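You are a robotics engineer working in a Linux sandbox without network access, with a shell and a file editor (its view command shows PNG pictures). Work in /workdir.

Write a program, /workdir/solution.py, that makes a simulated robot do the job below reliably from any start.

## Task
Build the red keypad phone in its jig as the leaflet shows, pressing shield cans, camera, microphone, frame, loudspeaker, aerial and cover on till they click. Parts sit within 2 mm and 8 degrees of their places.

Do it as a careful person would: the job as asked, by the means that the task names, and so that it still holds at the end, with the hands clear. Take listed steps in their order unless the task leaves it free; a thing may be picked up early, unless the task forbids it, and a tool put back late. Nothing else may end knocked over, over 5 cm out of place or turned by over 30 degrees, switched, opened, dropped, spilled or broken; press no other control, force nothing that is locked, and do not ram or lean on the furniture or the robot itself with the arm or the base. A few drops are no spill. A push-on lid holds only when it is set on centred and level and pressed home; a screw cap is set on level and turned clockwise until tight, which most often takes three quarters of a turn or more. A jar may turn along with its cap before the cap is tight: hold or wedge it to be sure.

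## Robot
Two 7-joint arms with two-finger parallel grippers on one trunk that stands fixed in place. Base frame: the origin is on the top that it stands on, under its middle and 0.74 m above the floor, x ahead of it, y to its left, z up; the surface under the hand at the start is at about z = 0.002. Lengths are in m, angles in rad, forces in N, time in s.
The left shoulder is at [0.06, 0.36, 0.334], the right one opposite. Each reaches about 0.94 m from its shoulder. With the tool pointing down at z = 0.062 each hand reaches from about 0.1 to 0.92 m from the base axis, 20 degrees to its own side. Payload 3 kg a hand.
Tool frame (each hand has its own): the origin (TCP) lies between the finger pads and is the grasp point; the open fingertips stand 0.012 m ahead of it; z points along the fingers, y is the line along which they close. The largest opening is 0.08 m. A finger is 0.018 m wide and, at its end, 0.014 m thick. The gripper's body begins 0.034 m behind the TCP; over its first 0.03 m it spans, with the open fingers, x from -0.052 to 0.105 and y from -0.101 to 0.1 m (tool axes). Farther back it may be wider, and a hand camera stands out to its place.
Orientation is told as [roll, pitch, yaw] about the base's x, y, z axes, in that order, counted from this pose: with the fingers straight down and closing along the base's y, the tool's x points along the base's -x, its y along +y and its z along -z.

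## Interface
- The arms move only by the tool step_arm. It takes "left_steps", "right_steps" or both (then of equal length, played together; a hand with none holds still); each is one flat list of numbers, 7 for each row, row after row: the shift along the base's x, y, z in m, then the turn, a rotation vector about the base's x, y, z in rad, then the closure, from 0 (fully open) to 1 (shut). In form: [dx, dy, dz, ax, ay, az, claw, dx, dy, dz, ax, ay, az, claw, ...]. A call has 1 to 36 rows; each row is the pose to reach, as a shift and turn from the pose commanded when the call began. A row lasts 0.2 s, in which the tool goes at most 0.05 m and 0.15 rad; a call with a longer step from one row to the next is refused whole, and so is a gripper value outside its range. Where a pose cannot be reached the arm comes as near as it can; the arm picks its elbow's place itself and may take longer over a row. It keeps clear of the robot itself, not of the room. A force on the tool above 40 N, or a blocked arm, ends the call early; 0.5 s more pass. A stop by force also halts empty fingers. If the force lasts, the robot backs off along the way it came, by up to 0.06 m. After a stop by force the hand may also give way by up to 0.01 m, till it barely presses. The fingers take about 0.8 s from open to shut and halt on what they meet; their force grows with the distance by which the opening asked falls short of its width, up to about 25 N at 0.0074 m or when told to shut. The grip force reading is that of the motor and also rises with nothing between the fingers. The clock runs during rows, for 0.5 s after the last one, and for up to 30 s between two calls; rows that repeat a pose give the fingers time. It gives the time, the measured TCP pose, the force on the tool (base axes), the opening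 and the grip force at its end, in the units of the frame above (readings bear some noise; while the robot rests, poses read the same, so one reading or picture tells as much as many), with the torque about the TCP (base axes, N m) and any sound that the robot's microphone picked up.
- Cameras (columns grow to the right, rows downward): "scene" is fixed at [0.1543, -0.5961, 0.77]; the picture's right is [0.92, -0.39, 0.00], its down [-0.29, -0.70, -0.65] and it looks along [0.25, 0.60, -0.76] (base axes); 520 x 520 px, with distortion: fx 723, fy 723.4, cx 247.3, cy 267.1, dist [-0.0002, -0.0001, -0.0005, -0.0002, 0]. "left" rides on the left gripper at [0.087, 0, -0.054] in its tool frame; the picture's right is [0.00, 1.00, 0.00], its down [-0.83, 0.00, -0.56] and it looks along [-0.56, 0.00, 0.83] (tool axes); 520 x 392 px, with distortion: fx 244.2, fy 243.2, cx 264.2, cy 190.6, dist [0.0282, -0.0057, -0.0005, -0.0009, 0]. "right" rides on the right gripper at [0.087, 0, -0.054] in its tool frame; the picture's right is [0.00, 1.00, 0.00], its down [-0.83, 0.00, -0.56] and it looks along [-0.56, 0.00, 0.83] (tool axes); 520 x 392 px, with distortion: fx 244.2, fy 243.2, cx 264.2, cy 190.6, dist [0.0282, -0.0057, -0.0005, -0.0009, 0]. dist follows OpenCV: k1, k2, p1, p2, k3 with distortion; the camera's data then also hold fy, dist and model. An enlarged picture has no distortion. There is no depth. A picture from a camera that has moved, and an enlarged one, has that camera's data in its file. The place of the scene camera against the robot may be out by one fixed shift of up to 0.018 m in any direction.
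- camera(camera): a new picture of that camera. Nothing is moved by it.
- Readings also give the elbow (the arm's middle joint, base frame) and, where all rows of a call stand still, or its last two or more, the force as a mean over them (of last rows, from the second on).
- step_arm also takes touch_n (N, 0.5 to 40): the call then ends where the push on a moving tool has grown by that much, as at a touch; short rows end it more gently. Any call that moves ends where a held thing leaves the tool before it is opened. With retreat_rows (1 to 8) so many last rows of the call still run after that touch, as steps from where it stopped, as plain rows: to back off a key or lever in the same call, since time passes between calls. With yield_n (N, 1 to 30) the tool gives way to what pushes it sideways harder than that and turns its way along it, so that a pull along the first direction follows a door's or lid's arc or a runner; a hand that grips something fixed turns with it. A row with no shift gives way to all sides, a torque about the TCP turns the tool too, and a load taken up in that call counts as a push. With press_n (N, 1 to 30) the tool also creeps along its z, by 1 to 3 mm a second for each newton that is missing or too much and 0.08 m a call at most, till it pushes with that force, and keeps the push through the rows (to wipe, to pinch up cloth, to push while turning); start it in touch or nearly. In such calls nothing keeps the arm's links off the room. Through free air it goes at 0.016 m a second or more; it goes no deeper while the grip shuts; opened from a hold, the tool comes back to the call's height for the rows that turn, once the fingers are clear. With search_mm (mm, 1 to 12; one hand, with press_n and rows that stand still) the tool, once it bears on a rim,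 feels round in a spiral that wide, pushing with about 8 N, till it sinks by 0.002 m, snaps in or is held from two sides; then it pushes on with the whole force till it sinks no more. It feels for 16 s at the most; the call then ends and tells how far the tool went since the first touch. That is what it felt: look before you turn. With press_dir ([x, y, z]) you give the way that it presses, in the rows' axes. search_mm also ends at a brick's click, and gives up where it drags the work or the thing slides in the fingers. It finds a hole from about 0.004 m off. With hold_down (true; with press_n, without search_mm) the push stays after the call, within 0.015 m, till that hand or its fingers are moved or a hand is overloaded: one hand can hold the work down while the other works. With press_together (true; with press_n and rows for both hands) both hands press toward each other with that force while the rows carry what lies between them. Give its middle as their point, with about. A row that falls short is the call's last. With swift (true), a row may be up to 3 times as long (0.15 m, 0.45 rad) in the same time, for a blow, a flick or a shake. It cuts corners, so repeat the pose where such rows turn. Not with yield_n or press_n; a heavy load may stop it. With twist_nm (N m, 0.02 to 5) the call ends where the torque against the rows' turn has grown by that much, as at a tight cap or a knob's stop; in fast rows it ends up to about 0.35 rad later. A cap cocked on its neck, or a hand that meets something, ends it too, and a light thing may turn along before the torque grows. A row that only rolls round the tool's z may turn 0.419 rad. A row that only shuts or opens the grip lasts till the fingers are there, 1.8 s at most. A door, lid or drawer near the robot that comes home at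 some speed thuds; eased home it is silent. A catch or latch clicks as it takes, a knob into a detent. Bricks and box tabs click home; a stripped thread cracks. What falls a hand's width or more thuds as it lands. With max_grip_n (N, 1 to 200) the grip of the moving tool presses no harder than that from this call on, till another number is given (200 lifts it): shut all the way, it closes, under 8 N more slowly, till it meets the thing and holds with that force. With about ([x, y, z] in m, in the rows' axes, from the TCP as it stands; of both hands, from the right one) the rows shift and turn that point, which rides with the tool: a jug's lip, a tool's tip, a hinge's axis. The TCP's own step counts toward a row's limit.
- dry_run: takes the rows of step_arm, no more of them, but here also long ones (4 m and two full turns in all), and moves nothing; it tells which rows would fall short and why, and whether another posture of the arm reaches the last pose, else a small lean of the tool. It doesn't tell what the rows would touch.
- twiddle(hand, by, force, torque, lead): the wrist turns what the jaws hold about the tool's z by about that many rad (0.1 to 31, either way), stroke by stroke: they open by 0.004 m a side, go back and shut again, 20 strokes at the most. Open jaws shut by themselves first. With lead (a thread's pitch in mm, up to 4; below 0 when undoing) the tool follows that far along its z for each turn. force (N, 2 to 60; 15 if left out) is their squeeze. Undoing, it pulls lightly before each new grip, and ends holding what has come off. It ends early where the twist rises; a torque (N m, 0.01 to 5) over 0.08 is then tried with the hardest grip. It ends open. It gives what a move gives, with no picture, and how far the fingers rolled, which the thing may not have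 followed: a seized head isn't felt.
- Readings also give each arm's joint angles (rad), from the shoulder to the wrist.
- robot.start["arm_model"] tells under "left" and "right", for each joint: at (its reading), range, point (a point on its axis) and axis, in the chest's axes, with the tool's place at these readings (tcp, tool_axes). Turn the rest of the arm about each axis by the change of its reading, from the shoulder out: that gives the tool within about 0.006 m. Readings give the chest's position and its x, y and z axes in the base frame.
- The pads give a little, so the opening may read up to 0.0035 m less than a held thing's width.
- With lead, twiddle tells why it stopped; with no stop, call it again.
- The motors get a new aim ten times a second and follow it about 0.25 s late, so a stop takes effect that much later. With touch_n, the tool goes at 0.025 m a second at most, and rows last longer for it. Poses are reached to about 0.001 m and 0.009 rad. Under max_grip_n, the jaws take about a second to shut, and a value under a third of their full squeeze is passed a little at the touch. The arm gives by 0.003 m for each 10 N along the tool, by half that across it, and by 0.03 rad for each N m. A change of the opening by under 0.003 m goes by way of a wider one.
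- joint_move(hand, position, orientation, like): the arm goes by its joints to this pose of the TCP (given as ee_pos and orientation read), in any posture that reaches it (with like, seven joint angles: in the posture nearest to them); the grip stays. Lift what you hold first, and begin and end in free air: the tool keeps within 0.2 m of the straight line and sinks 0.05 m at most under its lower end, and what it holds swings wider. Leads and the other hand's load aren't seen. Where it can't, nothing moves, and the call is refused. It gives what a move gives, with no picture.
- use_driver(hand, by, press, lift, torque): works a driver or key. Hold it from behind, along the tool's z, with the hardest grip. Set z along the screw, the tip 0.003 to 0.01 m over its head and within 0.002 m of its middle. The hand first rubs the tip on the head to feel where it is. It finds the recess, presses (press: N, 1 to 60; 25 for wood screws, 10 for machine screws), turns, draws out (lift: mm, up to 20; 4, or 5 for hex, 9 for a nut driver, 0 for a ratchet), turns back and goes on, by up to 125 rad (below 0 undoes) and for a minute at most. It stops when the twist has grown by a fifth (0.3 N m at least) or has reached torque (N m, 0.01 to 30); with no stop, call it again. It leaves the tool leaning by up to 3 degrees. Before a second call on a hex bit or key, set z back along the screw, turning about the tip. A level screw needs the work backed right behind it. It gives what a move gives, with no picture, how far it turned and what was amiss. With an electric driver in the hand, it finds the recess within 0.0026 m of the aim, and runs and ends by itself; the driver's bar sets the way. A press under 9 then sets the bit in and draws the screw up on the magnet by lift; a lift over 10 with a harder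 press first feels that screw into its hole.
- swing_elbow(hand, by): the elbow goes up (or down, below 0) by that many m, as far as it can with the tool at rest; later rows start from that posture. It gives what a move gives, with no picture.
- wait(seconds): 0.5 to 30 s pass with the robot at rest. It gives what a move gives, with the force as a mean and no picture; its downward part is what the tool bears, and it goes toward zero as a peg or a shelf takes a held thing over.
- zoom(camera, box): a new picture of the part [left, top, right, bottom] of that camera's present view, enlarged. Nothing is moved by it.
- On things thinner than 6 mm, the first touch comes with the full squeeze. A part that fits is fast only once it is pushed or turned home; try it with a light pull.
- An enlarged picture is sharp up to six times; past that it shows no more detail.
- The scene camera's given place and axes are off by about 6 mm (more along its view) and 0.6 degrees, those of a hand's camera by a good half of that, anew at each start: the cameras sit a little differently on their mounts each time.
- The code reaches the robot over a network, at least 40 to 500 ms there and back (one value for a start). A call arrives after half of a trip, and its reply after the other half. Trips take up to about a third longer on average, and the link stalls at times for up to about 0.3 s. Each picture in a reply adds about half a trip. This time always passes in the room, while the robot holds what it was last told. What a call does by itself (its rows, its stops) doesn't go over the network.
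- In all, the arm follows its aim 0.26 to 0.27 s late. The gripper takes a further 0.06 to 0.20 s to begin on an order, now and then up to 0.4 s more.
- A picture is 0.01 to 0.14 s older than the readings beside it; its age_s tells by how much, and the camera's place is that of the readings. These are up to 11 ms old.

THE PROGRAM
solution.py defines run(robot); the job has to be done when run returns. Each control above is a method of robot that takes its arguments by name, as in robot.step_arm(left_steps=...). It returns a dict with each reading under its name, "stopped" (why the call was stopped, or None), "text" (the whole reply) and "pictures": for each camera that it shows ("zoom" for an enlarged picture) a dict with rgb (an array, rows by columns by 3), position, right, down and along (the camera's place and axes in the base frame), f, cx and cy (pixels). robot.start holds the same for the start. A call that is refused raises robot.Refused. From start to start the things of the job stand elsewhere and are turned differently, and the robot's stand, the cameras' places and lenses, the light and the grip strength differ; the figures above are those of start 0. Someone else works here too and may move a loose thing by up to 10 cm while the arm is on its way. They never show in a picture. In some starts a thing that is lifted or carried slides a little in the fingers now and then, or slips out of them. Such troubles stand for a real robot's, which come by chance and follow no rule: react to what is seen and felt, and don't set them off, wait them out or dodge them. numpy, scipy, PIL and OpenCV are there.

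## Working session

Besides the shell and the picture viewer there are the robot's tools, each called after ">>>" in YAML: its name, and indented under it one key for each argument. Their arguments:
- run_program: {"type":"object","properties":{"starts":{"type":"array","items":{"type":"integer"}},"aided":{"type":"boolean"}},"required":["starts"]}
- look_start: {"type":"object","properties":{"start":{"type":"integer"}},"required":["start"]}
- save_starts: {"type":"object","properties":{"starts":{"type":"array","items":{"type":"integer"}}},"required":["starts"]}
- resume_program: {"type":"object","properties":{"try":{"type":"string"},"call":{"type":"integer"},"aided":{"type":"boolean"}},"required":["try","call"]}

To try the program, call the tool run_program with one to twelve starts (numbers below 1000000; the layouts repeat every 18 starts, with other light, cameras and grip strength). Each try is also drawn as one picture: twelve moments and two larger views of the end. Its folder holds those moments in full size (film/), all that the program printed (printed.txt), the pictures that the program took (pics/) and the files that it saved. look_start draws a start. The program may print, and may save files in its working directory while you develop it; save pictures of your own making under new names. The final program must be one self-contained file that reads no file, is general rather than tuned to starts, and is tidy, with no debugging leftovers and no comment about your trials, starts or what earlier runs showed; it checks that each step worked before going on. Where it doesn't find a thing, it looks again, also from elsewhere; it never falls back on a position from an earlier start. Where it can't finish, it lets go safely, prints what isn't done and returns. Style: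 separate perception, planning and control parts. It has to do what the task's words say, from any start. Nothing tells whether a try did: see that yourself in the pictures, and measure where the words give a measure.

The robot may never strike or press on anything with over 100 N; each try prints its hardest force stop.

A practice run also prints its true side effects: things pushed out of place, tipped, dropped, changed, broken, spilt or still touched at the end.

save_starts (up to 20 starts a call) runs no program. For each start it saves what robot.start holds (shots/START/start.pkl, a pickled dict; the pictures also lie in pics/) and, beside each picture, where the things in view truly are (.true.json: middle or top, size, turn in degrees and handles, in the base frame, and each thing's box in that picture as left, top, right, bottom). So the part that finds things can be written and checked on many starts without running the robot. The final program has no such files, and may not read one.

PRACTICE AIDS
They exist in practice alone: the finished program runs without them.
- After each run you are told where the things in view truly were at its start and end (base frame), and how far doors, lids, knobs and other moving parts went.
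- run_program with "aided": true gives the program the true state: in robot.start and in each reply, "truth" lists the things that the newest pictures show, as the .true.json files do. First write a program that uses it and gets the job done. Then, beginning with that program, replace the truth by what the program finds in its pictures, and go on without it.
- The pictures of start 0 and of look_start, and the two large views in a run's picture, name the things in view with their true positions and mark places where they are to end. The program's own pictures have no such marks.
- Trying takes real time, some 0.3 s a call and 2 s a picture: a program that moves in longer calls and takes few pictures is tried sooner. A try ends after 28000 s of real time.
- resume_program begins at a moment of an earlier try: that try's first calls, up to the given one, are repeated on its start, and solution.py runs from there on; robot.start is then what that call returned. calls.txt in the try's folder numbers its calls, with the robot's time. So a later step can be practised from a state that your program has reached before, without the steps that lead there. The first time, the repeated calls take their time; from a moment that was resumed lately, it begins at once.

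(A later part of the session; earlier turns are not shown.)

```bash
cd /workdir; cat src/a_base.py src/b_parts.py src/h_job.py
```

```text
"""Builds the red keypad phone in its jig.

Lengths are in millimetres and angles in radians; only the calls to the robot use metres.
Sections: geometry, part models, perception, planning, control, the job.
"""
import itertools
from dataclasses import dataclass, field, replace

import cv2
import numpy as np
from scipy.ndimage import binary_opening, distance_transform_edt, gaussian_filter1d, label, map_coordinates
from scipy.optimize import least_squares
from scipy.sparse.csgraph import dijkstra
from scipy.spatial import cKDTree
from scipy.spatial.transform import Rotation

# ======================================================================================
# Geometry: poses are 4 x 4 matrices
# ======================================================================================

UP = np.array([0.0, 0.0, 1.0])
FINGERS_DOWN = np.diag([-1.0, 1.0, -1.0, 1.0])


def pose(position=(0, 0, 0), turn=(0, 0, 0)):
    """Pose from a position and a rotation vector."""
    T = np.eye(4)
    T[:3, :3] = cv2.Rodrigues(np.array(turn, float))[0]
    T[:3, 3] = position
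    return T


def flat(x, y, z=0.0, yaw=0.0):
    return pose((x, y, z), (0, 0, yaw))


def inverse(T):
    out = np.eye(4)
    out[:3, :3] = T[:3, :3].T
    out[:3, 3] = -T[:3, :3].T @ T[:3, 3]
    return out


def apply(T, points):
    return np.asarray(points, float) @ T[:3, :3].T + T[:3, 3]


def shifted(T, shift):
    """T moved along the base axes."""
    out = T.copy()
    out[:3, 3] += shift
    return out


def raised(T, height):
    return shifted(T, (0, 0, height))


def at_height(T, z):
    return raised(T, z - T[2, 3])


def rotvec(R):
    return Rotation.from_matrix(R[:3, :3]).as_rotvec()


def yaw_of(T):
    return np.arctan2(T[1, 0] - T[0, 1], T[0, 0] + T[1, 1])


def tilt_of(T):
    return np.arccos(np.clip(T[2, 2], -1, 1))


def levelled(T):
    return flat(*T[:3, 3], yaw_of(T))


def wrap(angle, period=2 * np.pi):
    return (angle + period / 2) % period - period / 2


def unit(v):
    return v / np.maximum(np.linalg.norm(v, axis=-1, keepdims=True), 1e-12)


def tool_down(x, y, z, yaw):
    return flat(x, y, z, yaw) @ FINGERS_DOWN


def levelled_tool(T):
    return levelled(T @ FINGERS_DOWN) @ FINGERS_DOWN


def between(A, B, share):
    """Pose on the straight way from A to B."""
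    T = pose(turn=share * rotvec(B[:3, :3] @ A[:3, :3].T)) @ A
    T[:3, 3] = A[:3, 3] + share * (B[:3, 3] - A[:3, 3])
    return T


# ======================================================================================
# The build, in the leaflet's order
# ======================================================================================

TABLE_TOP, MAT_TOP, TRAY_TOP = 0.0, 2.0, 6.0
CLICK_RISE = 1.5  # a part lies this much higher before it has clicked
ACROSS, ALONG = 0, 1  # the part's axis along which the fingers close


@dataclass
class Grip:
    axis: int
    tip: float  # height of the fingertips over the part's underside
    shifts: tuple = (0,)  # of the fingers along the gripped sides
    squeeze: float = 3.0


@dataclass
class Press:
    spot: tuple  # on the part
    axis: int
    force: float  # the most that it bears, in newtons


@dataclass(eq=False)
class Thing:
    name: str
    model: Model
    rest: float = MAT_TOP  # the usual height of its underside
    pose: np.ndarray = None
    leads: list = field(default_factory=list)  # further places where it may be
    hauled: bool = False

    @property
    def place(self):
        return self.pose


@dataclass(eq=False)
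class Part(Thing):
    host: Thing = None
    seat: tuple = None  # in the host's frame
    fitting_grips: list = None
    press: Press = None
    guises: list = None  # its models as it may lie, face up first
    tray: Thing = None
    handled: bool = False
    placed: bool = False  # let go at its place
    clicked: bool = False
    fitted: bool = False  # seen to be home
    shaken: bool = False  # it may have come loose since
    tries: int = 0
    presses: int = 0  # since it was last set down
    nudges: int = 0
    misses: list = field(default_factory=list)  # where it was last looked for and not seen clearly
    doubts: int = 0  # such looks at the place where it is now thought to be
    failed_grasps: list = field(default_factory=list)

    @property
    def face_up(self):
        return self.model is self.guises[0]

    @property
    def likely_guises(self):
        return self.guises if self.handled or len(self.misses) > 3 else [self.model]

    @property
    def grips(self):
        if self.face_up:
            return self.fitting_grips
        return [Grip(axis, 0.3) for axis in (ACROSS, ALONG) if 6 < self.model.size[axis] < 70]

    @property
    def place(self):
        """Where it belongs."""
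        fitted = isinstance(self.host, Part) and self.host.fitted
        return levelled(self.host.pose if fitted else self.host.place) @ flat(*self.seat)

    @property
    def mouth(self):
        """Where it is let go."""
        return raised(self.place, CLICK_RISE - 0.7 if self.press else 0)


def phone_kit():
    """The jig, the two trays and the parts."""
    jig = Thing("jig", jig_model())
    wide, small = Thing("wide tray", tray_model(236)), Thing("small tray", tray_model(186))
    parts = []

    def add(name, model, tray, host, seat, grips, press=None, on_stand=13.1):
        parts.append(Part(name, model, on_stand if tray else MAT_TOP, host=host, seat=seat, fitting_grips=grips, press=press,
                          guises=[model, face_down(model, UNDERSIDES.get(name, ())), *on_sides(model)], tray=tray))
        return parts[-1]

    spread = (0, -15, 15, -30, 30)
    shell = add("front shell", shell_model(), None, jig, (0, 0, 10), [Grip(ACROSS, 1.5, spread)])
    add("earpiece", earpiece_model(), small, shell, (0, 54.3, 1.7), [Grip(ACROSS, 0.6, (-4.8, 4.8))])
    add("display", display_model(), wide, shell, (0, 17.1, 1.9), [Grip(ALONG, 0.7), Grip(ACROSS, 0.5)])
    add("keypad", keypad_model(), wide, shell, (0, -38.5, 0.2), [Grip(ACROSS, 2.7), Grip(ALONG, 2.7)])
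    board = add("circuit board", board_model(), wide, shell, (0, 0, 5.0), [Grip(ACROSS, -0.5, spread[:3])])
    add("small shield can", can_model(15, 13, 2.6), small, board, (13.5, 29, 1.1),
        [Grip(ALONG, 0.4), Grip(ACROSS, 0.4)], Press((0, 0, 2.4), ALONG, 14), on_stand=11.3)
    add("large shield can", can_model(24, 20, 2.6), None, board, (-9, 29, 1.1),
        [Grip(ALONG, 0.5, (0, -5, 5)), Grip(ACROSS, 0.5, (0, -5, 5))], Press((0, 0, 2.4), ALONG, 14))
    add("microphone", microphone_model(), small, board, (14, -53, 1.1),
        [Grip(ACROSS, 0, (5, -5)), Grip(ALONG, 0, (5, -5))], Press((0, 0, 2.3), ACROSS, 12))
    add("camera", camera_model(), small, board, (0, 50, 1.1),
        [Grip(ACROSS, 1, (5, -5)), Grip(ALONG, 1, (5, -5))], Press((0, 0, 5.7), ACROSS, 12))
    frame = add("inner frame", frame_model(), None, board, (0, 0, 1.1),
                [Grip(ACROSS, 2.5, spread)], Press((0, -1, 3.8), ACROSS, 18))
    add("aerial", aerial_model(), small, frame, (0, -54.4, 4.4),
        [Grip(ALONG, 1.6), Grip(ACROSS, 1.6)], Press((0, 0, 4.1), ACROSS, 5))
    add("vibration motor", motor_model(), small, frame, (14.7, 20, 3.8), [Grip(ALONG, 0.4)])
    add("loudspeaker", loudspeaker_model(), small, frame, (-8, 26, 3.8),
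        [Grip(ALONG, 1.6), Grip(ACROSS, 1.6)], Press((0, 0, 5.3), ALONG, 10))
    add("SIM card", sim_model(), small, frame, (0, -22, 2.6),
        [Grip(ALONG, -1.2, squeeze=2), Grip(ACROSS, -3, squeeze=2)])
    add("torch", torch_model(), small, frame, (15, 54, 3.8), [Grip(ACROSS, 2.8), Grip(ALONG, 2.8)])
    add("earphone jack", jack_model(), small, frame, (-15.4, 52.4, 3.8), [Grip(ACROSS, 2.5), Grip(ALONG, 2.5)])
    add("battery", battery_model(), None, frame, (0, -19.1, 3.8), [Grip(ACROSS, 3.3), Grip(ALONG, 3.3)])
    add("back cover", cover_model(), None, shell, (0, 0, 7.5),
        [Grip(ACROSS, 4, spread)], Press((0, 0, 10.7), ALONG, 25))
    return jig, [wide, small], parts


# ======================================================================================
# The job
# ======================================================================================

WALLS = (425.0, 525.0)  # the far and the left wall are no nearer than this to the jig's middle
LEAFLET = 170.0  # nor is the leaflet's foot
MOST_TRIES = 16  # for each part
CLOSE_LOOK = 190.0  # the camera's height when it first searches round the place where a part was lost
STEEP_VIEW, SIDE_VIEW = (205, 0.17), (115, 0.7)  # the camera's height over a thing, and its angle to the vertical


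class Builder:
    def __init__(self, robot):
        self.link, self.room, self.bench = Link(robot), Room(), Bench()
        self.arms = Arms(self.link, self.room)

    # ---------------------------------------------------------------- looking round

    def assume_room(self, far_wall, left_wall, leaflet):
        slope = LEAFLET_SLOPE * (self.room.ground[..., 0] - leaflet)
        self.room.furnish(far_wall, left_wall, np.clip(slope, 0, TALLEST))

    def overview(self, x, y, height=STATION_HEIGHT):
        """A wide picture of the bench round the spot, and enlarged ones."""
        choice = station(self.arms.free(), x, y, height)
        if choice is None:
            raise Trouble("no hand gets to a place to look from")
        hand = self.arms.use(choice[0])
        hand.open_up()
        hand.go(choice[1])
        return hand.overview()

    @staticmethod
    def sheet(tiles):
        eye = tiles[0].camera[:3, 3]
        return Sheet(tiles, eye + [10, 0, 0], np.array([0.65, 0.88]) * eye[2], eye[2] / 620)

    def survey(self):
        """Finds the jig, looks at the whole bench, calibrates the cameras, and finds all that lies there."""
        left, right = (hand.tool[1, 3] for hand in self.arms.hands)
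        for hand in self.arms.hands:
            hand.shift((min(0, 400 - hand.tool[0, 3]), 0, 380 - hand.tool[2, 3]))
        self.assume_room(690, max(left + 150, 530), 430)
        self.arms.choose_parking((300, (left + right) / 2))
        looks = []
        for aside in (50, -200, 250, 50):
            look = self.attempt(self.overview, 250, (left + right) / 2 + aside)
            looks += [look] if look else []
            if look and self.bench.find_jig([self.sheet(look[1])]):
                break
        else:
            raise Trouble("the jig is not to be seen")
        x, y = self.bench.jig.pose[:2, 3]
        self.assume_room(x + WALLS[0], y + WALLS[1], x + LEAFLET)
        self.arms.choose_parking((x, y))
        looks += filter(None, [self.attempt(self.overview, x + dx, y + dy) for dx, dy in STATIONS[:-1]])
        self.calibrate()
        self.bench.take_stock([self.sheet(tiles) for _, tiles in looks])
        self.bench.ground = Ground([wide for wide, _ in looks])
        heights = self.bench.ground.tall_things(self.bench.things(), self.room.ground)
        self.room.furnish(x + WALLS[0], y + WALLS[1], heights)
        return True

    def look_at_jig(self, hand, T):
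        self.arms.use(hand).go(T)
        if not len(hand.eye.blues):
            hand.zoom(PICTURE / 2, 1)
        return hand.look(self.bench.jig.pose[:3, 3] + 10 * UP, 75)

    def calibrate(self):
        """Calibrates the cameras on the jig. A hand that hardly gets round the jig is kept for need."""
        jig = self.bench.jig
        rounds = {hand: calibration_poses(hand, jig) for hand in self.arms.free()}
        enough = min(9, max(map(len, rounds.values())))
        for hand in sorted(rounds, key=lambda hand: hand.reluctance):
            poses = rounds[hand] if len(rounds[hand]) >= enough or self.arms.unfit else []
            views = list(filter(None, [self.attempt(self.look_at_jig, hand, T) for T in poses]))
            result = calibrate(jig.model, jig.pose, views) if len(views) > 2 else None
            log("calibrated", hand.side, len(views), result and (desc(result.pose), "sup %.2f" % result.support), (inverse(NOMINAL_MOUNT) @ hand.eye.mount)[:3, 3], 1000 * rotvec(inverse(NOMINAL_MOUNT) @ hand.eye.mount), "%.4f" % hand.eye.focal_gain, np.std(hand.eye.differences or [[0]], axis=0)[:3])
            keep("calibration_" + hand.side, views, jig=jig.pose)
            if result and result.support > 0.5:
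                jig.pose = result.pose
            else:
                self.arms.unfit.append(hand)
                hand.reluctance += 20

    def search(self, part):
        """Takes the next lead for a part that is not where it was thought to be, or looks for new ones."""
        if part.leads:
            part.pose = part.leads.pop(0)
            return
        middle, last = self.bench.jig.pose[:2, 3], part.pose
        near = middle if last is None else last[:2, 3]
        spots = sorted(middle + np.array(STATIONS), key=lambda spot: np.linalg.norm(spot - near))
        sheets = []
        for spot in [(*near, CLOSE_LOOK)] * (last is not None) + spots:
            look = self.attempt(self.overview, *spot)
            if look:
                sheets.insert(0, self.sheet(look[1]))
                if self.bench.find_part(part, sheets[:1], 0.5) > 0.5:
                    return
        if not self.bench.find_part(part, sheets, 0.2):
            raise Trouble(f"the {part.name} is not to be seen")

    # ---------------------------------------------------------------- measuring

    @staticmethod
    def look_from(hand, point, yaw, height, slant, unlike=None):
        T = vantage(hand, point, yaw, height, slant, unlike)
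        if T is None:
            raise Trouble(f"the {hand.side} hand cannot look there")
        hand.go(T)

    @staticmethod
    def look_at(hand, part, T, spare=3.0):
        return hand.look(apply(T, (0, 0, part.model.size[2] / 2)), min(1.1 * part.model.radius + spare, 70 + spare))

    def update(self, part, hand):
        """Corrects a loose part's pose by a look from where the hand is."""
        merit, T = locate(part.model, part.pose, self.look_at(hand, part, part.pose, 14))
        log("   neighbour", part.name, "%.2f" % merit, desc(inverse(part.pose) @ T))
        if merit > 0.25:
            part.pose = T

    def pin_down(self, part, hand, yaw):
        """Measures a loose part from two sides. Returns the pictures; None if they do not show it clearly."""
        thought = part.pose
        yaw += (0, 1.6, -1.6)[len(part.misses) % 3]
        hand.open_up()
        self.look_from(hand, thought[:3, 3], yaw, STEEP_VIEW[0], max(STEEP_VIEW[1], part.model.radius / 260))
        views = [self.look_at(hand, part, thought, 14)]
        merit, T = self.bench.lead_at(part, thought, views[0])
        log("   steep %.2f" % merit, desc(inverse(thought) @ T))
        keep("steep_" + part.name, views[:merit < 0.3], T=thought)
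        score = 0.0
        if merit > 0.12:
            if apart(T, thought) > 10:
                views = [self.look_at(hand, part, T, 14)]
            for other in self.bench.close_to(part, T):
                self.update(other, hand)
            self.look_from(hand, T[:3, 3], yaw, *SIDE_VIEW, unlike=views[0])
< truncated lines 369-428 >
...      view = self.look_at(hand, part, part.pose)
        cover = self.bench.neighbours(part, part.pose)
        last = fit(part.model, part.pose, [view], 1.5, KNOWN, cover, part.pose)
        log("   before grip", (inverse(part.pose) @ last.pose)[:3, 3], "sup %.2f" % last.support, "F %.1f" % hand.push)
        if last.support < 0.4 or apart(last.pose, part.pose) > max(1.6, part.model.radius / 12):
            keep("moved_" + part.name, [view], T=part.pose)
            raise Trouble(f"the {part.name} has moved")
        lying = last.pose
        held = inverse(grasp.hold) if grasp.opening > 80 else inverse(view.tool) @ lying @ flat(0, 0, 0, grasp.turn)
        hand.set_opening(grasp.width - grasp.squeeze, rows=8)
        hand.move_near(backed(hand.tool, 10))
        if not hand.holds(grasp.width, grasp.squeeze):
            raise Trouble(f"the {part.name} is not in the fingers")
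        if part.tray and lying[2, 3] > 10 and not covers(self.bench.jig.model, self.bench.jig.pose, lying[:3, 3]):
            self.bench.stands.append((part.model, at_height(levelled(lying), 13.3 - part.model.size[2])))
        return held

    def lay(self, part, grasp, held, goal):
        """Carries the part to the goal and lets it go."""
        hand, things = grasp.hand, self.bench.things(but=[part])

        def release():
            return release_pose(part, grasp, held, goal, things, self.bench.ground)

        load = np.vstack([part.model.rim(held)[::4], finger_points(grasp.width, grasp.width)[::40]])
        hand.planner.carry(load, carrying_height(things, load, (hand.tool, release())))
        try:
            hand.rise()
            held = self.in_hand(hand, part, held)
            hand.go(hover(release(), hand.planner.floor), release(), hover(retreat(part, grasp, release())))
            hand.move_near(raised(release(), 5))
            held = self.in_hand(hand, part, held)
            if not any(hand.settle(raised(release(), spare), 0.3, 0.5) for spare in (0, 1.2, 2.4)):
                raise Trouble(f"the {part.name} meets something")
            log("   release at", (inverse(goal) @ release() @ held)[:3, 3], "F %.1f" % hand.push)
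        finally:
            part.pose = hand.tool @ held @ flat(0, 0, 0, -grasp.turn)
        hand.set_opening(FULL_OPENING if grasp.roll_over else grasp.width + SPARE - 1)
        hand.planner.carry()
        if grasp.roll_over:
            part.pose = goal
        hand.move_near(retreat(part, grasp, hand.tool))

    def carry(self, part, grasp, goal):
        """Takes the part to the goal. If that fails while it is still in the fingers, it is laid back."""
        origin = part.pose @ flat(0, 0, 0, grasp.turn)
        held = self.pick(part, grasp)
        part.clicked = False
        self.link.has_heard("snap")
        try:
            self.lay(part, grasp, held, goal)
        except Trouble:
            if grasp.hand.holds(grasp.width, grasp.squeeze):
                self.lay(part, grasp, held, origin)
            else:
                part.placed = part.face_up and misfit(part)[0] < 3
                self.bench.drop(part)
            raise
        part.failed_grasps.pop()

    def plan(self, part, ways, start, goal):
        things = self.bench.things(but=[part])
        self.room.strew(things, self.bench.ground)
        return best_grasp(part, ways, start, goal, self.arms.free(), things, self.bench.ground)

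    def places_on_mat(self, part, near, margin):
        return free_places(part, near, margin, self.bench.things(but=[part]), self.bench.ground, self.room)

    def plan_tip(self, part):
        """A grasp that tips the part over, and a free place on the mat for it to fall on."""
        goals = self.places_on_mat(part, part.pose, 32) if self.plan(part, tipping_grasps, part.pose, None) else ()
        plans = (plan for goal in goals for plan in [(self.plan(part, tipping_grasps, part.pose, goal), goal)] if plan[0])
        return min(itertools.islice(plans, 4), key=lambda plan: plan[0].cost, default=(None, None))

    def plan_aside(self, part):
        """A grasp and a free place on the mat from which the part can be fitted, or else tipped over."""
        ways, onward = (fitting_grasps, part.place) if part.face_up else (tipping_grasps, None)
        if self.plan(part, any_grasps, part.pose, None):
            for goal in self.places_on_mat(part, part.place, 22):
                grasp = self.plan(part, ways, goal, onward) and self.plan(part, any_grasps, part.pose, goal)
                if grasp:
                    return grasp, goal
        return None, None

    def move(self, part, aside=False):
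        """Takes the part to its place, or else to the mat. Tells whether it has gone to its place."""
        views, seen_by = None, []
        for _ in range(10):
            if part.pose is None:
                self.search(part)
            if views and part.face_up and part.clicked and lies_in_place(part):
                return True
            grasp, goal = None, part.mouth
            if not aside:
                grasp, goal = (self.plan(part, fitting_grasps, part.pose, goal), goal) if part.face_up else self.plan_tip(part)
            direct = grasp is not None and part.face_up
            part.handled |= bool(views) and (not grasp or grasp.hand.eye in seen_by)
            if views and not grasp and not aside and self.draw_out(part):
                return False
            if not grasp:
                grasp, goal = self.plan_aside(part)
            log("  plan", part.name, desc(part.pose), "direct" if direct else "aside", grasp and (grasp.hand.side, grasp.grip.axis, "cost %.1f open %.0f turn %.0f" % (grasp.cost, grasp.opening, np.degrees(grasp.turn)), desc(grasp.hold @ grasp.skew @ FINGERS_DOWN)))
            if views and not grasp:
                return self.shove(part)
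            if views and grasp.hand.eye in seen_by:
                self.arms.use(grasp.hand)
                self.carry(part, grasp, goal)
                return direct
            views = self.pin_down(part, *self.onlooker(part, grasp))
            seen_by = [*seen_by, views[0].eye] if views else []
        raise Trouble(f"the {part.name} cannot be pinned down")

    def onlooker(self, part, grasp):
        """The hand that is to measure the part, and its yaw."""
        if grasp:
            return self.arms.use(grasp.hand), yaw_of(grasp.tool_at(part.pose) @ FINGERS_DOWN)
        options = [(hand.reluctance, hand, vantage(hand, part.pose[:3, 3], 0.0, *SIDE_VIEW)) for hand in self.arms.free()]
        choice = cheapest([option for option in options if option[2] is not None])
        if choice is None:
            raise Trouble(f"the {part.name} is out of reach")
        return self.arms.use(choice[0]), yaw_of(choice[1] @ FINGERS_DOWN)

    def reach_for(self, choice, opening=0.0):
        """Brings the chosen hand along its way."""
        if choice is None:
            raise Trouble("no hand gets there")
        hand, *poses = choice
        self.arms.use(hand).go(*poses)
        hand.set_opening(opening)
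        for T in poses[1:]:
            hand.move_near(T)
        return hand

    def touch(self, part, spot, axis):
        """Brings a hand's shut fingers just over a spot on the part."""
        things = self.bench.things(but=[part])
        return self.reach_for(fingertip_on(self.arms.free(), spot, axis, things, self.bench.ground))

    def shove(self, part):
        """Shifts a part that cannot be gripped where it lies. Tells whether it has gone to its place."""
        if part.face_up and lies_near_place(part):
            self.nudge(part)
            return True
        ways = (self.slide_aside, self.push_aside)[::1 if self.bench.lies_on_a_part(part) else -1]
        if not any(way(part, self.bench.things(but=[part])) for way in ways):
            raise Trouble(f"there is no way to grip the {part.name}")
        return False

    def slide_aside(self, part, things):
        goal = roomier_place(part, things, self.bench.ground)
        log("  slide to", goal is not None and desc(goal))
        if goal is not None:
            self.slide(part, goal)
        return goal is not None

    def push_aside(self, part, things):
        choice, shift = pushing(part, self.arms.free(), things, self.bench.ground)
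        log("  push", choice and desc(choice[-1] @ FINGERS_DOWN), shift)
        if choice:
            self.reach_for(choice).drag(shift)
            part.pose = shifted(part.pose, shift)
        return bool(choice)

    def draw_out(self, part):
        """Gets a part away from an arm's base, with its tray if it stands on one. False if there is no way to."""
        hands, tray = self.arms.free(), part.tray
        away = from_base(hands, part.pose)
        if np.linalg.norm(away) > NEAR_BASE:
            return False
        if self.bench.stands_on_tray(part):
            return not tray.hauled and self.haul(tray, unit(away))
        choice = raking(part, hands, self.bench.things(but=[part]), self.bench.ground)
        log("  rake", choice and (choice[0].side, desc(choice[-1] @ FINGERS_DOWN)))
        if choice:
            self.rake(part, choice)
        return bool(choice)

    def rake(self, part, choice):
        """Sets one open finger down beside the part, and pushes it by closing the fingers."""
        hand, _, outside, T = choice
        along = unit((T[:3, 3] - part.pose[:3, 3]) @ T[:3, 1] * T[:3, 1])
        try:
            self.reach_for(choice, FULL_OPENING).touch_down(1)
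            hand.set_opening(2 * part.model.radius + 6, rows=16)
            hand.set_opening(2 * part.model.radius + 14)
            part.pose = shifted(part.pose, (FULL_OPENING / 2 - part.model.radius - 6) * along)
        finally:
            if hand.tool[2, 3] < outside[2, 3] + 1:
                hand.shift((0, 0, 5), pace=3)
                hand.shift((outside - T)[:3, 3], pace=6)

    def haul(self, tray, away):
        """Draws the tray out by one of its empty pedestals. False if there is no way to."""
        stands = [(model, T) for model, T in self.bench.stands if model.radius < 20 and covers(tray.model, tray.pose, T[:3, 3])]
        choice, shift = hauling(tray, stands, away, self.arms.free(), self.bench.things(but=[tray]), self.bench.ground)
        log("  haul", choice and (choice[0].side, desc(choice[-1] @ FINGERS_DOWN)), shift)
        if choice:
            tray.hauled = True
            hand = self.reach_for(choice, 28)
            hand.set_opening(0, rows=8)
            log("   pedestal", hand.opening)
            before = hand.tool
            hand.shift(shift, pace=2)
            self.bench.move_with_load(tray, shifted(tray.pose, (hand.tool - before)[:3, 3] * [1, 1, 0]))
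            hand.set_opening(28)
            hand.shift((0, 0, 15), pace=5)
        return bool(choice)

    def slide(self, part, goal, wiggle=0.0):
        """Slides the part to the goal under the shut fingers."""
        start = levelled(part.pose)
        spot = part.press.spot if part.press else (0, 0, part.model.size[2])
        hand = self.touch(part, start @ pose(spot), np.argmax(part.model.size[:2]))
        hand.drag((goal[:3, 3] - start[:3, 3]) * [1, 1, 0], wrap(yaw_of(goal) - yaw_of(start)), wiggle)
        part.pose = goal

    def nudge(self, part):
        """Eases a part that lies on the rim of its pocket into it."""
        part.pose = part.model.turned_to(part.pose, yaw_of(part.place))
        part.nudges, part.presses = part.nudges + 1, 0
        self.slide(part, part.place, wiggle=0.8)

    def press(self, part):
        """Presses the part home with the shut fingers, harder each time. Tells whether it has been heard to click."""
        spot = part.place @ pose(part.press.spot)
        spot = raised(spot, CLICK_RISE + max(0, depth_in(self.bench.laid_after(part), self.bench.ground, spot[None, :3, 3])))
        hand = self.touch(part, spot, part.press.axis)
        clicked = hand.press(part.press.force * (1 + part.presses / 2))
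        hand.shift((0, 0, 8), pace=4)
        return clicked

    def seat(self, part):
        """Checks a part that was let go at its place. Tells whether it lies well; if not, it is eased in or given up."""
        seen = self.inspect(part)
        if seen and lies_in_place(part) and part.presses < 2:
            return True
        part.placed = seen and lies_near_place(part) and part.nudges % 3 < 2
        if part.placed:
            self.nudge(part)
        else:
            part.nudges += seen
            print(f"the {part.name} has not gone into its place")
        return False

    def click(self, part):
        """Presses a part that lies in the mouth of its pocket till it clicks. Tells whether it has."""
        part.clicked = part.clicked or self.link.has_heard("snap")
        if not part.clicked and self.seat(part):
            part.clicked = self.link.has_heard("snap") or self.press(part)
            part.presses = 0 if part.clicked else part.presses + 1
            if not part.clicked:
                print(f"the {part.name} has not clicked")
        return part.clicked

    def install(self, part):
        """One try at getting the part into its place."""
        if part.pose is None:
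            self.search(part)
        blocker = self.bench.blocker(part)
        if blocker:
            self.move(blocker, aside=True)
            return
        if not part.placed:
            part.placed, part.presses = self.move(part), 0
        if part.placed and (not part.press or self.click(part)) and self.seat(part):
            if part.press and (part.shaken or misfit(part)[1] > CLICK_RISE - 0.3):
                self.press(part)
            part.fitted, part.shaken = True, False
            part.pose = at_height(levelled(part.pose), part.place[2, 3])

    def attempt(self, step, *arguments):
        """Runs a step. If it runs into trouble, the hands let go and the result is None."""
        try:
            return step(*arguments)
        except Trouble as trouble:
            print(trouble)
            for hand in self.arms.hands:
                hand.let_go()
            return None

    def build(self):
        while self.bench.loose() and self.bench.loose()[0].tries < MOST_TRIES:
            part = self.bench.loose()[0]
            part.tries += 1
            log("==", part.name, "clock", self.link.reply["clock"])
            self.attempt(self.install, part)
            if self.link.has_knocked(self.bench.jig.pose[:3, 3], 170) | self.link.has_heard("pop"):
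                print("the phone has been shaken")
                self.bench.shake()

    def finish(self):
        for hand in self.arms.hands:
            self.attempt(self.arms.park, hand)
        missing = [part.name for part in self.bench.loose()]
        print("Not fitted: " + ", ".join(missing) if missing else "The phone is built.")
        log("clock", self.link.reply["clock"])


def run(robot):
    builder = Builder(robot)
    if builder.attempt(builder.survey):
        builder.build()
    builder.finish()
```

```bash
cd /workdir; sed -n 138,205p src/h_job.py; cat src/g_hand.py
```

```text
                views = [self.look_at(hand, part, T, 14)]
            for other in self.bench.close_to(part, T):
                self.update(other, hand)
            self.look_from(hand, T[:3, 3], yaw, *SIDE_VIEW, unlike=views[0])
            views.append(self.look_at(hand, part, T, 10))
            model, T = self.bench.guise_at(part, T, views) if len(part.likely_guises) > 1 else (part.model, T)
            cover = self.bench.neighbours(part, T)
            result = measure(model, T, views, cover)
            score = result.score
            log("   found", "guise %d" % part.guises.index(model), desc(result.pose), "sup %.2f like %.2f" % (result.support, result.likeness), "|", truth_of(part))
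            keep("found_" + part.name, views, T=T, result=result.pose)
            if score > 0.6 - 0.07 * part.doubts:
                part.model = model
                levels = part.rest, np.median(self.bench.heights_under(part, result.pose))
                part.pose = model.turned_to(laid_flat(model, result.pose, views, levels, cover), yaw_of(thought))
                part.misses, part.doubts, part.leads = [], 0, []
                return views
        part.misses.append(thought)
        part.doubts = (part.doubts + 1) % 3 if score > 0.25 + 0.15 * part.doubts else 0
        if not part.doubts:
            self.search(part)
        return None

    def inspect(self, part):
        """Measures a part that has been let go at its place, and the parts that carry it. False if it is not there."""
        hand, looks = self.arms.working, []
        hand.open_up()
        for height, slant in (SIDE_VIEW, STEEP_VIEW):
            if looks or apart(hand.tool, part.place) > 45 or hand.tool[2, 3] > TRAVEL_HEIGHT + 10:
                self.look_from(hand, part.place[:3, 3], hand.yaw, height, slant, looks[0][0] if looks else None)
            looks.append([self.look_at(hand, part, part.place, 6)])
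            if part.model.radius < 60:
                looks[-1].append(hand.look(raised(self.bench.jig.pose, 20)[:3, 3], 62))
        keep("set_" + part.name, [*looks[0], *looks[1]], place=part.place, cover=[(p.name, p.pose) for p in self.bench.parts if p.fitted])
        part.pose = part.place
        self.bench.measure_hosts(part, looks)
        result = measure(part.model, part.place, [looks[1][0], looks[0][0]], self.bench.neighbours(part, part.place))
        seen = result.score > 0.35 and result.marks > 0.17
        part.pose = result.pose if seen else part.place
        log("   RESULT", part.name, (inverse(part.place) @ part.model.turned_to(result.pose, yaw_of(part.place)))[:3, 3], np.degrees(rotvec(inverse(part.place) @ part.model.turned_to(result.pose, yaw_of(part.place)))), "misfit %.2f %.2f" % misfit(part), "sup %.2f like %.2f marks %.2f" % (result.support, result.likeness, result.marks), "|", truth_of(part))
        return seen

    def in_hand(self, hand, part, held):
        """The part's pose in the tool's frame."""
        view = self.look_at(hand, part, hand.tool @ held)
        result = measure_held(part.model, view, held)
        log("   held", (inverse(held) @ result.pose)[:3, 3], np.degrees(rotvec(inverse(held) @ result.pose)), "sup %.2f" % result.support, "w %.2f" % hand.opening)
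        keep("held_" + part.name, [view], held=held, result=result.pose)
        return result.pose

    # ---------------------------------------------------------------- handling

    def pick(self, part, grasp):
        """Grips and lifts the part; returns its pose in the tool's frame."""
        hand, tool = grasp.hand, grasp.tool_at(part.pose)
        part.failed_grasps.append(tool)
        hand.go(hover(tool), tool, then=grasp.onward)
        hand.set_opening(grasp.opening)
        hand.move_near(backed(tool, 8))
        if not hand.settle(raised(tool, 1.3 * grasp.grounded), 0.6, 0.3 if 2 < part.model.patches[0].z < 4.2 else 0.6):
            raise Trouble(f"the fingers meet something beside the {part.name}")
        if grasp.grounded:
            hand.touch_down(1)
        view = self.look_at(hand, part, part.pose)
        cover = self.bench.neighbours(part, part.pose)
        last = fit(part.model, part.pose, [view], 1.5, KNOWN, cover, part.pose)
        log("   before grip", (inverse(part.pose) @ last.pose)[:3, 3], "sup %.2f" % last.support, "F %.1f" % hand.push)
        if last.support < 0.4 or apart(last.pose, part.pose) > max(1.6, part.model.radius / 12):
# ======================================================================================
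# Control
# ======================================================================================

SIDES = ("left", "right")
MOST_ROWS = 36
BLOCKED = 6.0  # newtons against the fingers where they should be free


class Trouble(Exception):
    """A step did not work; the job looks again and tries anew."""


class Refusal(Trouble):
    """The robot has not carried out a call."""


class Link:
    """Makes the calls to the robot, and keeps the latest readings and what was heard and felt."""

    def __init__(self, robot):
        self.robot, self.reply, self.sounds = robot, robot.start, set()
        self.knocks = []  # where the hands were when a call was stopped by force

    def call(self, control, **arguments):
        try:
            reply = getattr(self.robot, control)(**arguments)
        except self.robot.Refused as refusal:
            raise Refusal(f"{control} was refused: {refusal}") from None
        self.sounds.update(sound.strip() for sound in (reply.get("heard") or "").split(","))
        if "clock" in reply and "left_ee_pos" in reply:
            self.reply = reply
            if "passed its limit" in (reply.get("stopped") or ""):
                self.knocks += [1000 * np.array(reply[f"{side}_ee_pos"]) for side in SIDES]
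        return reply

    def has_heard(self, sound):
        """Whether the sound has come since this was last asked."""
        heard = sound in self.sounds
        self.sounds.discard(sound)
        return heard

    def has_knocked(self, point, radius):
        """Whether a hand has knocked against something near the point since this was last asked."""
        knocks, self.knocks = self.knocks, []
        return any(np.linalg.norm(spot - point) < radius for spot in knocks)


class Hand:
    """One arm with its gripper and camera."""

    def __init__(self, side, link, room):
        self.side, self.link = side, link
        chest = np.eye(4)
        chest[:3, :3] = Rotation.from_matrix(np.array(link.reply["chest axes"]).T).as_matrix()
        chest[:3, 3] = 1000 * np.array(link.reply["chest position"])
        scene_camera = 1000 * np.array(link.reply["pictures"]["scene"]["position"])
        self.planner = Planner(Kinematics(link.reply["arm_model"][side], chest), room, chest[:3, 3], scene_camera)
        self.eye = Eye()
        self.asked_opening = FULL_OPENING
        self.reluctance = 0.0  # to use this hand rather than the other
        self.swaying = False

    def reading(self, name):
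        return np.array(self.link.reply[f"{self.side}_{name}"])

    @property
    def joints(self):
        return self.reading("joint angles")

    @property
    def tool(self):
        turn = Rotation.from_euler("xyz", self.reading("orientation")).as_rotvec()
        return pose(1000 * self.reading("ee_pos"), turn) @ FINGERS_DOWN

    @property
    def yaw(self):
        return yaw_of(self.tool @ FINGERS_DOWN)

    @property
    def opening(self):
        return 1000 * float(self.reading("width"))

    @property
    def push(self):
        return float(self.reading("contact_force")[2])

    def rows(self, shifts, openings=None, yaws=0.0, **options):
        """Runs rows of shifts and turns from the present pose. Tells why it stopped, if it did."""
        openings = np.broadcast_to(self.asked_opening if openings is None else openings, len(shifts))
        turns = np.outer(np.broadcast_to(yaws, len(shifts)), UP)
        rows = np.c_[np.array(shifts) / 1000, turns, np.clip(1 - openings / FULL_OPENING, 0, 1)]
        self.asked_opening = openings[-1]
        return self.link.call("step_arm", **{f"{self.side}_steps": rows.ravel().tolist()}, **options)["stopped"]

    def shift(self, shift, pace=45.0, **options):
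        """Moves in a straight line, by about the pace in each row."""
        count = min(int(np.linalg.norm(shift) / pace) + 1, MOST_ROWS)
        return self.rows(np.arange(1, count + 1)[:, None] / count * np.array(shift), **options)

    def set_opening(self, opening, rows=1):
        if abs(opening - self.asked_opening) > 0.5:
            self.rows(np.zeros((rows, 3)), np.linspace(self.opening, min(opening, FULL_OPENING), rows + 1)[1:])

    def move_joints(self, T, like):
        """One even turn of the joints. False if the robot refuses it."""
        orientation = Rotation.from_matrix((T @ FINGERS_DOWN)[:3, :3]).as_euler("xyz")
        try:
            reply = self.link.call("joint_move", hand=self.side, position=(T[:3, 3] / 1000).tolist(),
                                   orientation=orientation.tolist(), like=np.array(like).tolist())
        except Refusal:
            log("refused")
            return False
        if reply["stopped"]:
            raise Trouble(reply["stopped"])
        return True

    def reach(self, T):
        """A short move that keeps the arm's posture. Tells whether the hand has got there."""
        self.swaying = False
        if self.move_joints(T, self.joints):
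            return True
        stopped = self.shift(T[:3, 3] - self.tool[:3, 3], pace=5)
        if stopped:
            raise Trouble(stopped)
        return np.linalg.norm(T[:3, 3] - self.tool[:3, 3]) < 2.5

    def move_near(self, T):
        if not self.reach(T):
            self.give_up(T)

    def give_up(self, *poses):
        self.planner.missed += poses
        raise Trouble(f"the {self.side} hand does not get there")

    def rise(self):
        """Goes up to the height for travel. Close to the arm's base, that may only be reached farther out."""
        T, outward = at_height(self.tool, self.planner.floor), unit(from_base([self], self.tool))
        if self.tool[2, 3] < T[2, 3] - 1.5 and not any(self.reach(shifted(T, out * outward)) for out in (0, 15, 35)):
            self.give_up(T)

    def open_up(self):
        """Opens the fingers out of the camera's way, where they have room."""
        self.rise()
        self.set_opening(FULL_OPENING)

    def follow(self, goal, T=None, splits=3):
        """Turns the joints evenly to the goal, where the tool is at T. What is refused whole is tried in halves."""
        if self.move_joints(self.planner.kinematics.forward(goal)[2][0] if T is None else T, goal):
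            return True
        if not splits:
            self.planner.shun(goal)
        return splits and self.follow((self.joints + goal) / 2, None, splits - 1) and self.follow(goal, T, splits - 1)

    def go(self, *poses, then=()):
        """Travels to the first pose, in a posture from which the others can be reached."""
        if np.abs(poses[0] - self.tool)[:3, :3].max() < 0.1 and np.linalg.norm(poses[0][:3, 3] - self.tool[:3, 3]) < 2:
            return
        self.rise()
        self.swaying = True
        for _ in range(4):
            way = self.planner.way_to(self.joints, poses, then)
            if way is None and not self.back_out(poses):
                break
            if way and all(self.travel(q, poses[0] if q is way[-1] else None) for q in way):
                return
        self.give_up(*poses)

    def travel(self, goal, T):
        before = self.joints
        arrived = self.follow(goal, T)
        if np.abs(self.joints - before).max() > 0.05:
            self.planner.visited = [before, *self.planner.visited[:30]]
        return arrived

    def back_out(self, poses):
        """Where no way leads on to poses that can be reached, an empty hand goes a step back along the way it came."""
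        planner = self.planner
        if len(planner.load) or not planner.visited or np.isinf(planner.effort(poses)):
            return False
        log("   back out")
        return self.follow(planner.visited.pop(0))

    def settle(self, T, sideways, upward):
        """Comes down to a near pose, anew until the arm lands within the tolerances. False if it meets something."""
        for attempt in range(7):
            self.move_near(raised(T, 2.5))
            if self.push < BLOCKED:
                self.move_near(T)
            if self.push >= BLOCKED:
                return False
            within = np.array([sideways, sideways, upward]) + 0.03 * attempt
            if np.all(np.abs(self.tool - T)[:3, 3] < within + 0.2) and np.all(np.abs(self.steady_tool() - T)[:3, 3] < within):
                return True
        if np.abs(self.tool - T)[:3, 3].max() > 1.3:
            self.give_up(T)
        return True

    def steady_tool(self):
        return self.zoom(PICTURE / 2, 6).tool

    def holds(self, width, squeeze):
        return width - squeeze + 0.7 < self.opening < width + 2.5 and self.reading("grasp_force") > 1.5

    def let_go(self):
        """Whatever went before: sets down what the fingers hold, and rises."""
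        if len(self.planner.load) and self.reading("grasp_force") > 1.5:
            self.shift((0, 0, TIP - self.tool[2, 3]), pace=4, touch_n=3)
        self.planner.carry()
        if self.tool[2, 3] < TRAVEL_HEIGHT - 6:
            self.set_opening(min(self.opening + 4, FULL_OPENING))
            self.shift((0, 0, TRAVEL_HEIGHT - self.tool[2, 3]), pace=10)

    def press(self, most):
        """Presses down in small steps until the force is reached or a click is heard. Tells whether one was."""
        self.link.call("wait", seconds=0.5)
        idle = self.push
        for _ in range(20):
            self.rows([(0, 0, -0.45), (0, 0, -0.9), (0, 0, -0.9), (0, 0, -0.9)])
            log("    press z %.2f F %.1f" % (self.tool[2, 3] - TIP, self.push - idle))
            if self.link.has_heard("snap"):
                return True
            if self.push - idle > most - 2:
                break
        return False

    def touch_down(self, force):
        """Sinks till the fingertips bear on what lies under them."""
        self.rows(np.zeros((8, 3)), press_n=force, press_dir=[0, 0, -1])
        log("    touch z %.2f F %.1f" % (self.tool[2, 3] - TIP, self.push))

    def drag(self, shift, turn=0.0, wiggle=0.0):
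        """Bears lightly on what lies under the fingers, moves and turns with it, and lifts off."""
        self.touch_down(2)
        shares, angles = np.r_[np.linspace(0, 1, 22), np.ones(MOST_ROWS - 22)], np.linspace(0, 2 * np.pi, 10)
        shifts = np.outer(shares, shift)
        shifts[22:32, :2] += wiggle * np.c_[np.cos(angles), np.sin(angles)]
        self.rows(shifts, yaws=turn * shares**1.5, press_n=2, press_dir=[0, 0, -1])
        log("    drag z %.2f F %.1f" % (self.tool[2, 3] - TIP, self.push))
        self.shift((0, 0, 8), pace=4)

    def zoom(self, middle, power):
        if self.swaying:
            self.link.call("wait", seconds=0.5)
            self.swaying = False
        half = PICTURE / 2 / power
        middle = np.clip(middle, half, PICTURE - half)
        box = np.clip(np.r_[middle - half, middle + half], 0, np.tile(PICTURE, 2))
        picture = self.link.call("zoom", camera=self.side, box=box.tolist())["pictures"]["zoom"]
        if power == 1:
            self.eye.balance(picture["rgb"])
        return View(picture, self.eye, self.eye.tool_pose(picture, self.tool), self.opening)

    def look(self, point, radius):
        """A picture of a ball round the point."""
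        local = apply(inverse(self.tool @ self.eye.mount), point)
        middle = PICTURE / 2 + NOMINAL_FOCAL * local[:2] / local[2]
        return self.zoom(middle, np.clip(PICTURE[1] / 2 * local[2] / NOMINAL_FOCAL / (radius + 0.03 * local[2]), 1.05, 6))

    def overview(self):
        """The whole picture, and four enlarged ones that cover the bench below."""
        return self.zoom(PICTURE / 2, 1), [self.zoom(np.array(middle), 2.6)
                                           for middle in itertools.product((166, 358), (76, 218))]


class Arms:
    """Both hands. One works while the other waits out of the way."""

    def __init__(self, link, room):
        self.hands = [Hand(side, link, room) for side in SIDES]
        self.unfit, self.parking, self.working = [], {}, None

    def other(self, hand):
        return self.hands[hand is self.hands[0]]

    def choose_parking(self, work):
        for hand in self.hands:
            hand.planner.other = NOBODY
            self.parking[hand] = parking(hand, work)

    def free(self):
        """The hands, for planning as if each had the other one parked."""
        for hand in self.hands:
            other = self.other(hand)
            hand.planner.other = other.planner.body(self.parking[other][1])
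        return self.hands

    def park(self, hand):
        other, T = self.other(hand), self.parking[hand][0]
        hand.planner.other = other.planner.body(other.joints)
        if np.linalg.norm(T[:3, 3] - hand.tool[:3, 3]) > 20:
            hand.go(T)

    def use(self, hand):
        other = self.other(hand)
        self.park(other)
        hand.planner.other = other.planner.body(other.joints)
        self.working = hand
        hand.reluctance, other.reluctance = 0.0, 1.5 + 20 * (other in self.unfit)
        return hand
```

```bash
cd /workdir; grep -n "log(\|keep(\|desc(" src/*.py | cut -c1-150
```

```text
src/b_models.py:37:    return np.log(np.asarray(rgb, np.float32) + 20)
src/d_survey.py:192:            log("    guise", part.guises.index(model), "%.2f" % merit, "sup %.2f like %.2f marks %.2f corner %.2f E %.2f cred %.1f
src/d_survey.py:262:        log("   host", part.host.name, desc(inverse(self.jig.pose) @ part.host.pose))
src/d_survey.py:268:                log("   host", other.name, desc(inverse(self.jig.pose) @ result.pose), "sup %.2f vis %.2f" % (result.support, resu
src/f_plan.py:271:                log("    low", way and len(way), "floor %.0f" % self.floor)
src/g_hand.py:112:            log("refused")
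src/g_hand.py:181:        log("   back out")
src/g_hand.py:220:            log("    press z %.2f F %.1f" % (self.tool[2, 3] - TIP, self.push - idle))
src/g_hand.py:230:        log("    touch z %.2f F %.1f" % (self.tool[2, 3] - TIP, self.push))
src/g_hand.py:239:        log("    drag z %.2f F %.1f" % (self.tool[2, 3] - TIP, self.push))
src/h_job.py:79:            log("calibrated", hand.side, len(views), result and (desc(result.pose), "sup %.2f" % result.support), (inverse(NOMINAL_MOU
src/h_job.py:80:            keep("calibration_" + hand.side, views, jig=jig.pose)
src/h_job.py:121:        log("   neighbour", part.name, "%.2f" % merit, desc(inverse(part.pose) @ T))
src/h_job.py:133:        log("   steep %.2f" % merit, desc(inverse(thought) @ T))
src/h_job.py:134:        keep("steep_" + part.name, views[:merit < 0.3], T=thought)
src/h_job.py:147:            log("   found", "guise %d" % part.guises.index(model), desc(result.pose), "sup %.2f like %.2f" % (result.support, result.
src/h_job.py:148:            keep("found_" + part.name, views, T=T, result=result.pose)
src/h_job.py:171:        keep("set_" + part.name, [*looks[0], *looks[1]], place=part.place, cover=[(p.name, p.pose) for p in self.bench.parts if p.fit
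src/h_job.py:177:        log("   RESULT", part.name, (inverse(part.place) @ part.model.turned_to(result.pose, yaw_of(part.place)))[:3, 3], np.degrees(
src/h_job.py:184:        log("   held", (inverse(held) @ result.pose)[:3, 3], np.degrees(rotvec(inverse(held) @ result.pose)), "sup %.2f" % result.sup
src/h_job.py:185:        keep("held_" + part.name, [view], held=held, result=result.pose)
src/h_job.py:204:        log("   before grip", (inverse(part.pose) @ last.pose)[:3, 3], "sup %.2f" % last.support, "F %.1f" % hand.push)
src/h_job.py:206:            keep("moved_" + part.name, [view], T=part.pose)
src/h_job.py:235:            log("   release at", (inverse(goal) @ release() @ held)[:3, 3], "F %.1f" % hand.push)
src/h_job.py:302:            log("  plan", part.name, desc(part.pose), "direct" if direct else "aside", grasp and (grasp.hand.side, grasp.grip.axis, "
src/h_job.py:351:        log("  slide to", goal is not None and desc(goal))
src/h_job.py:358:        log("  push", choice and desc(choice[-1] @ FINGERS_DOWN), shift)
src/h_job.py:373:        log("  rake", choice and (choice[0].side, desc(choice[-1] @ FINGERS_DOWN)))
src/h_job.py:396:        log("  haul", choice and (choice[0].side, desc(choice[-1] @ FINGERS_DOWN)), shift)
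src/h_job.py:401:            log("   pedestal", hand.opening)
src/h_job.py:485:            log("==", part.name, "clock", self.link.reply["clock"])
src/h_job.py:496:        log("clock", self.link.reply["clock"])
```

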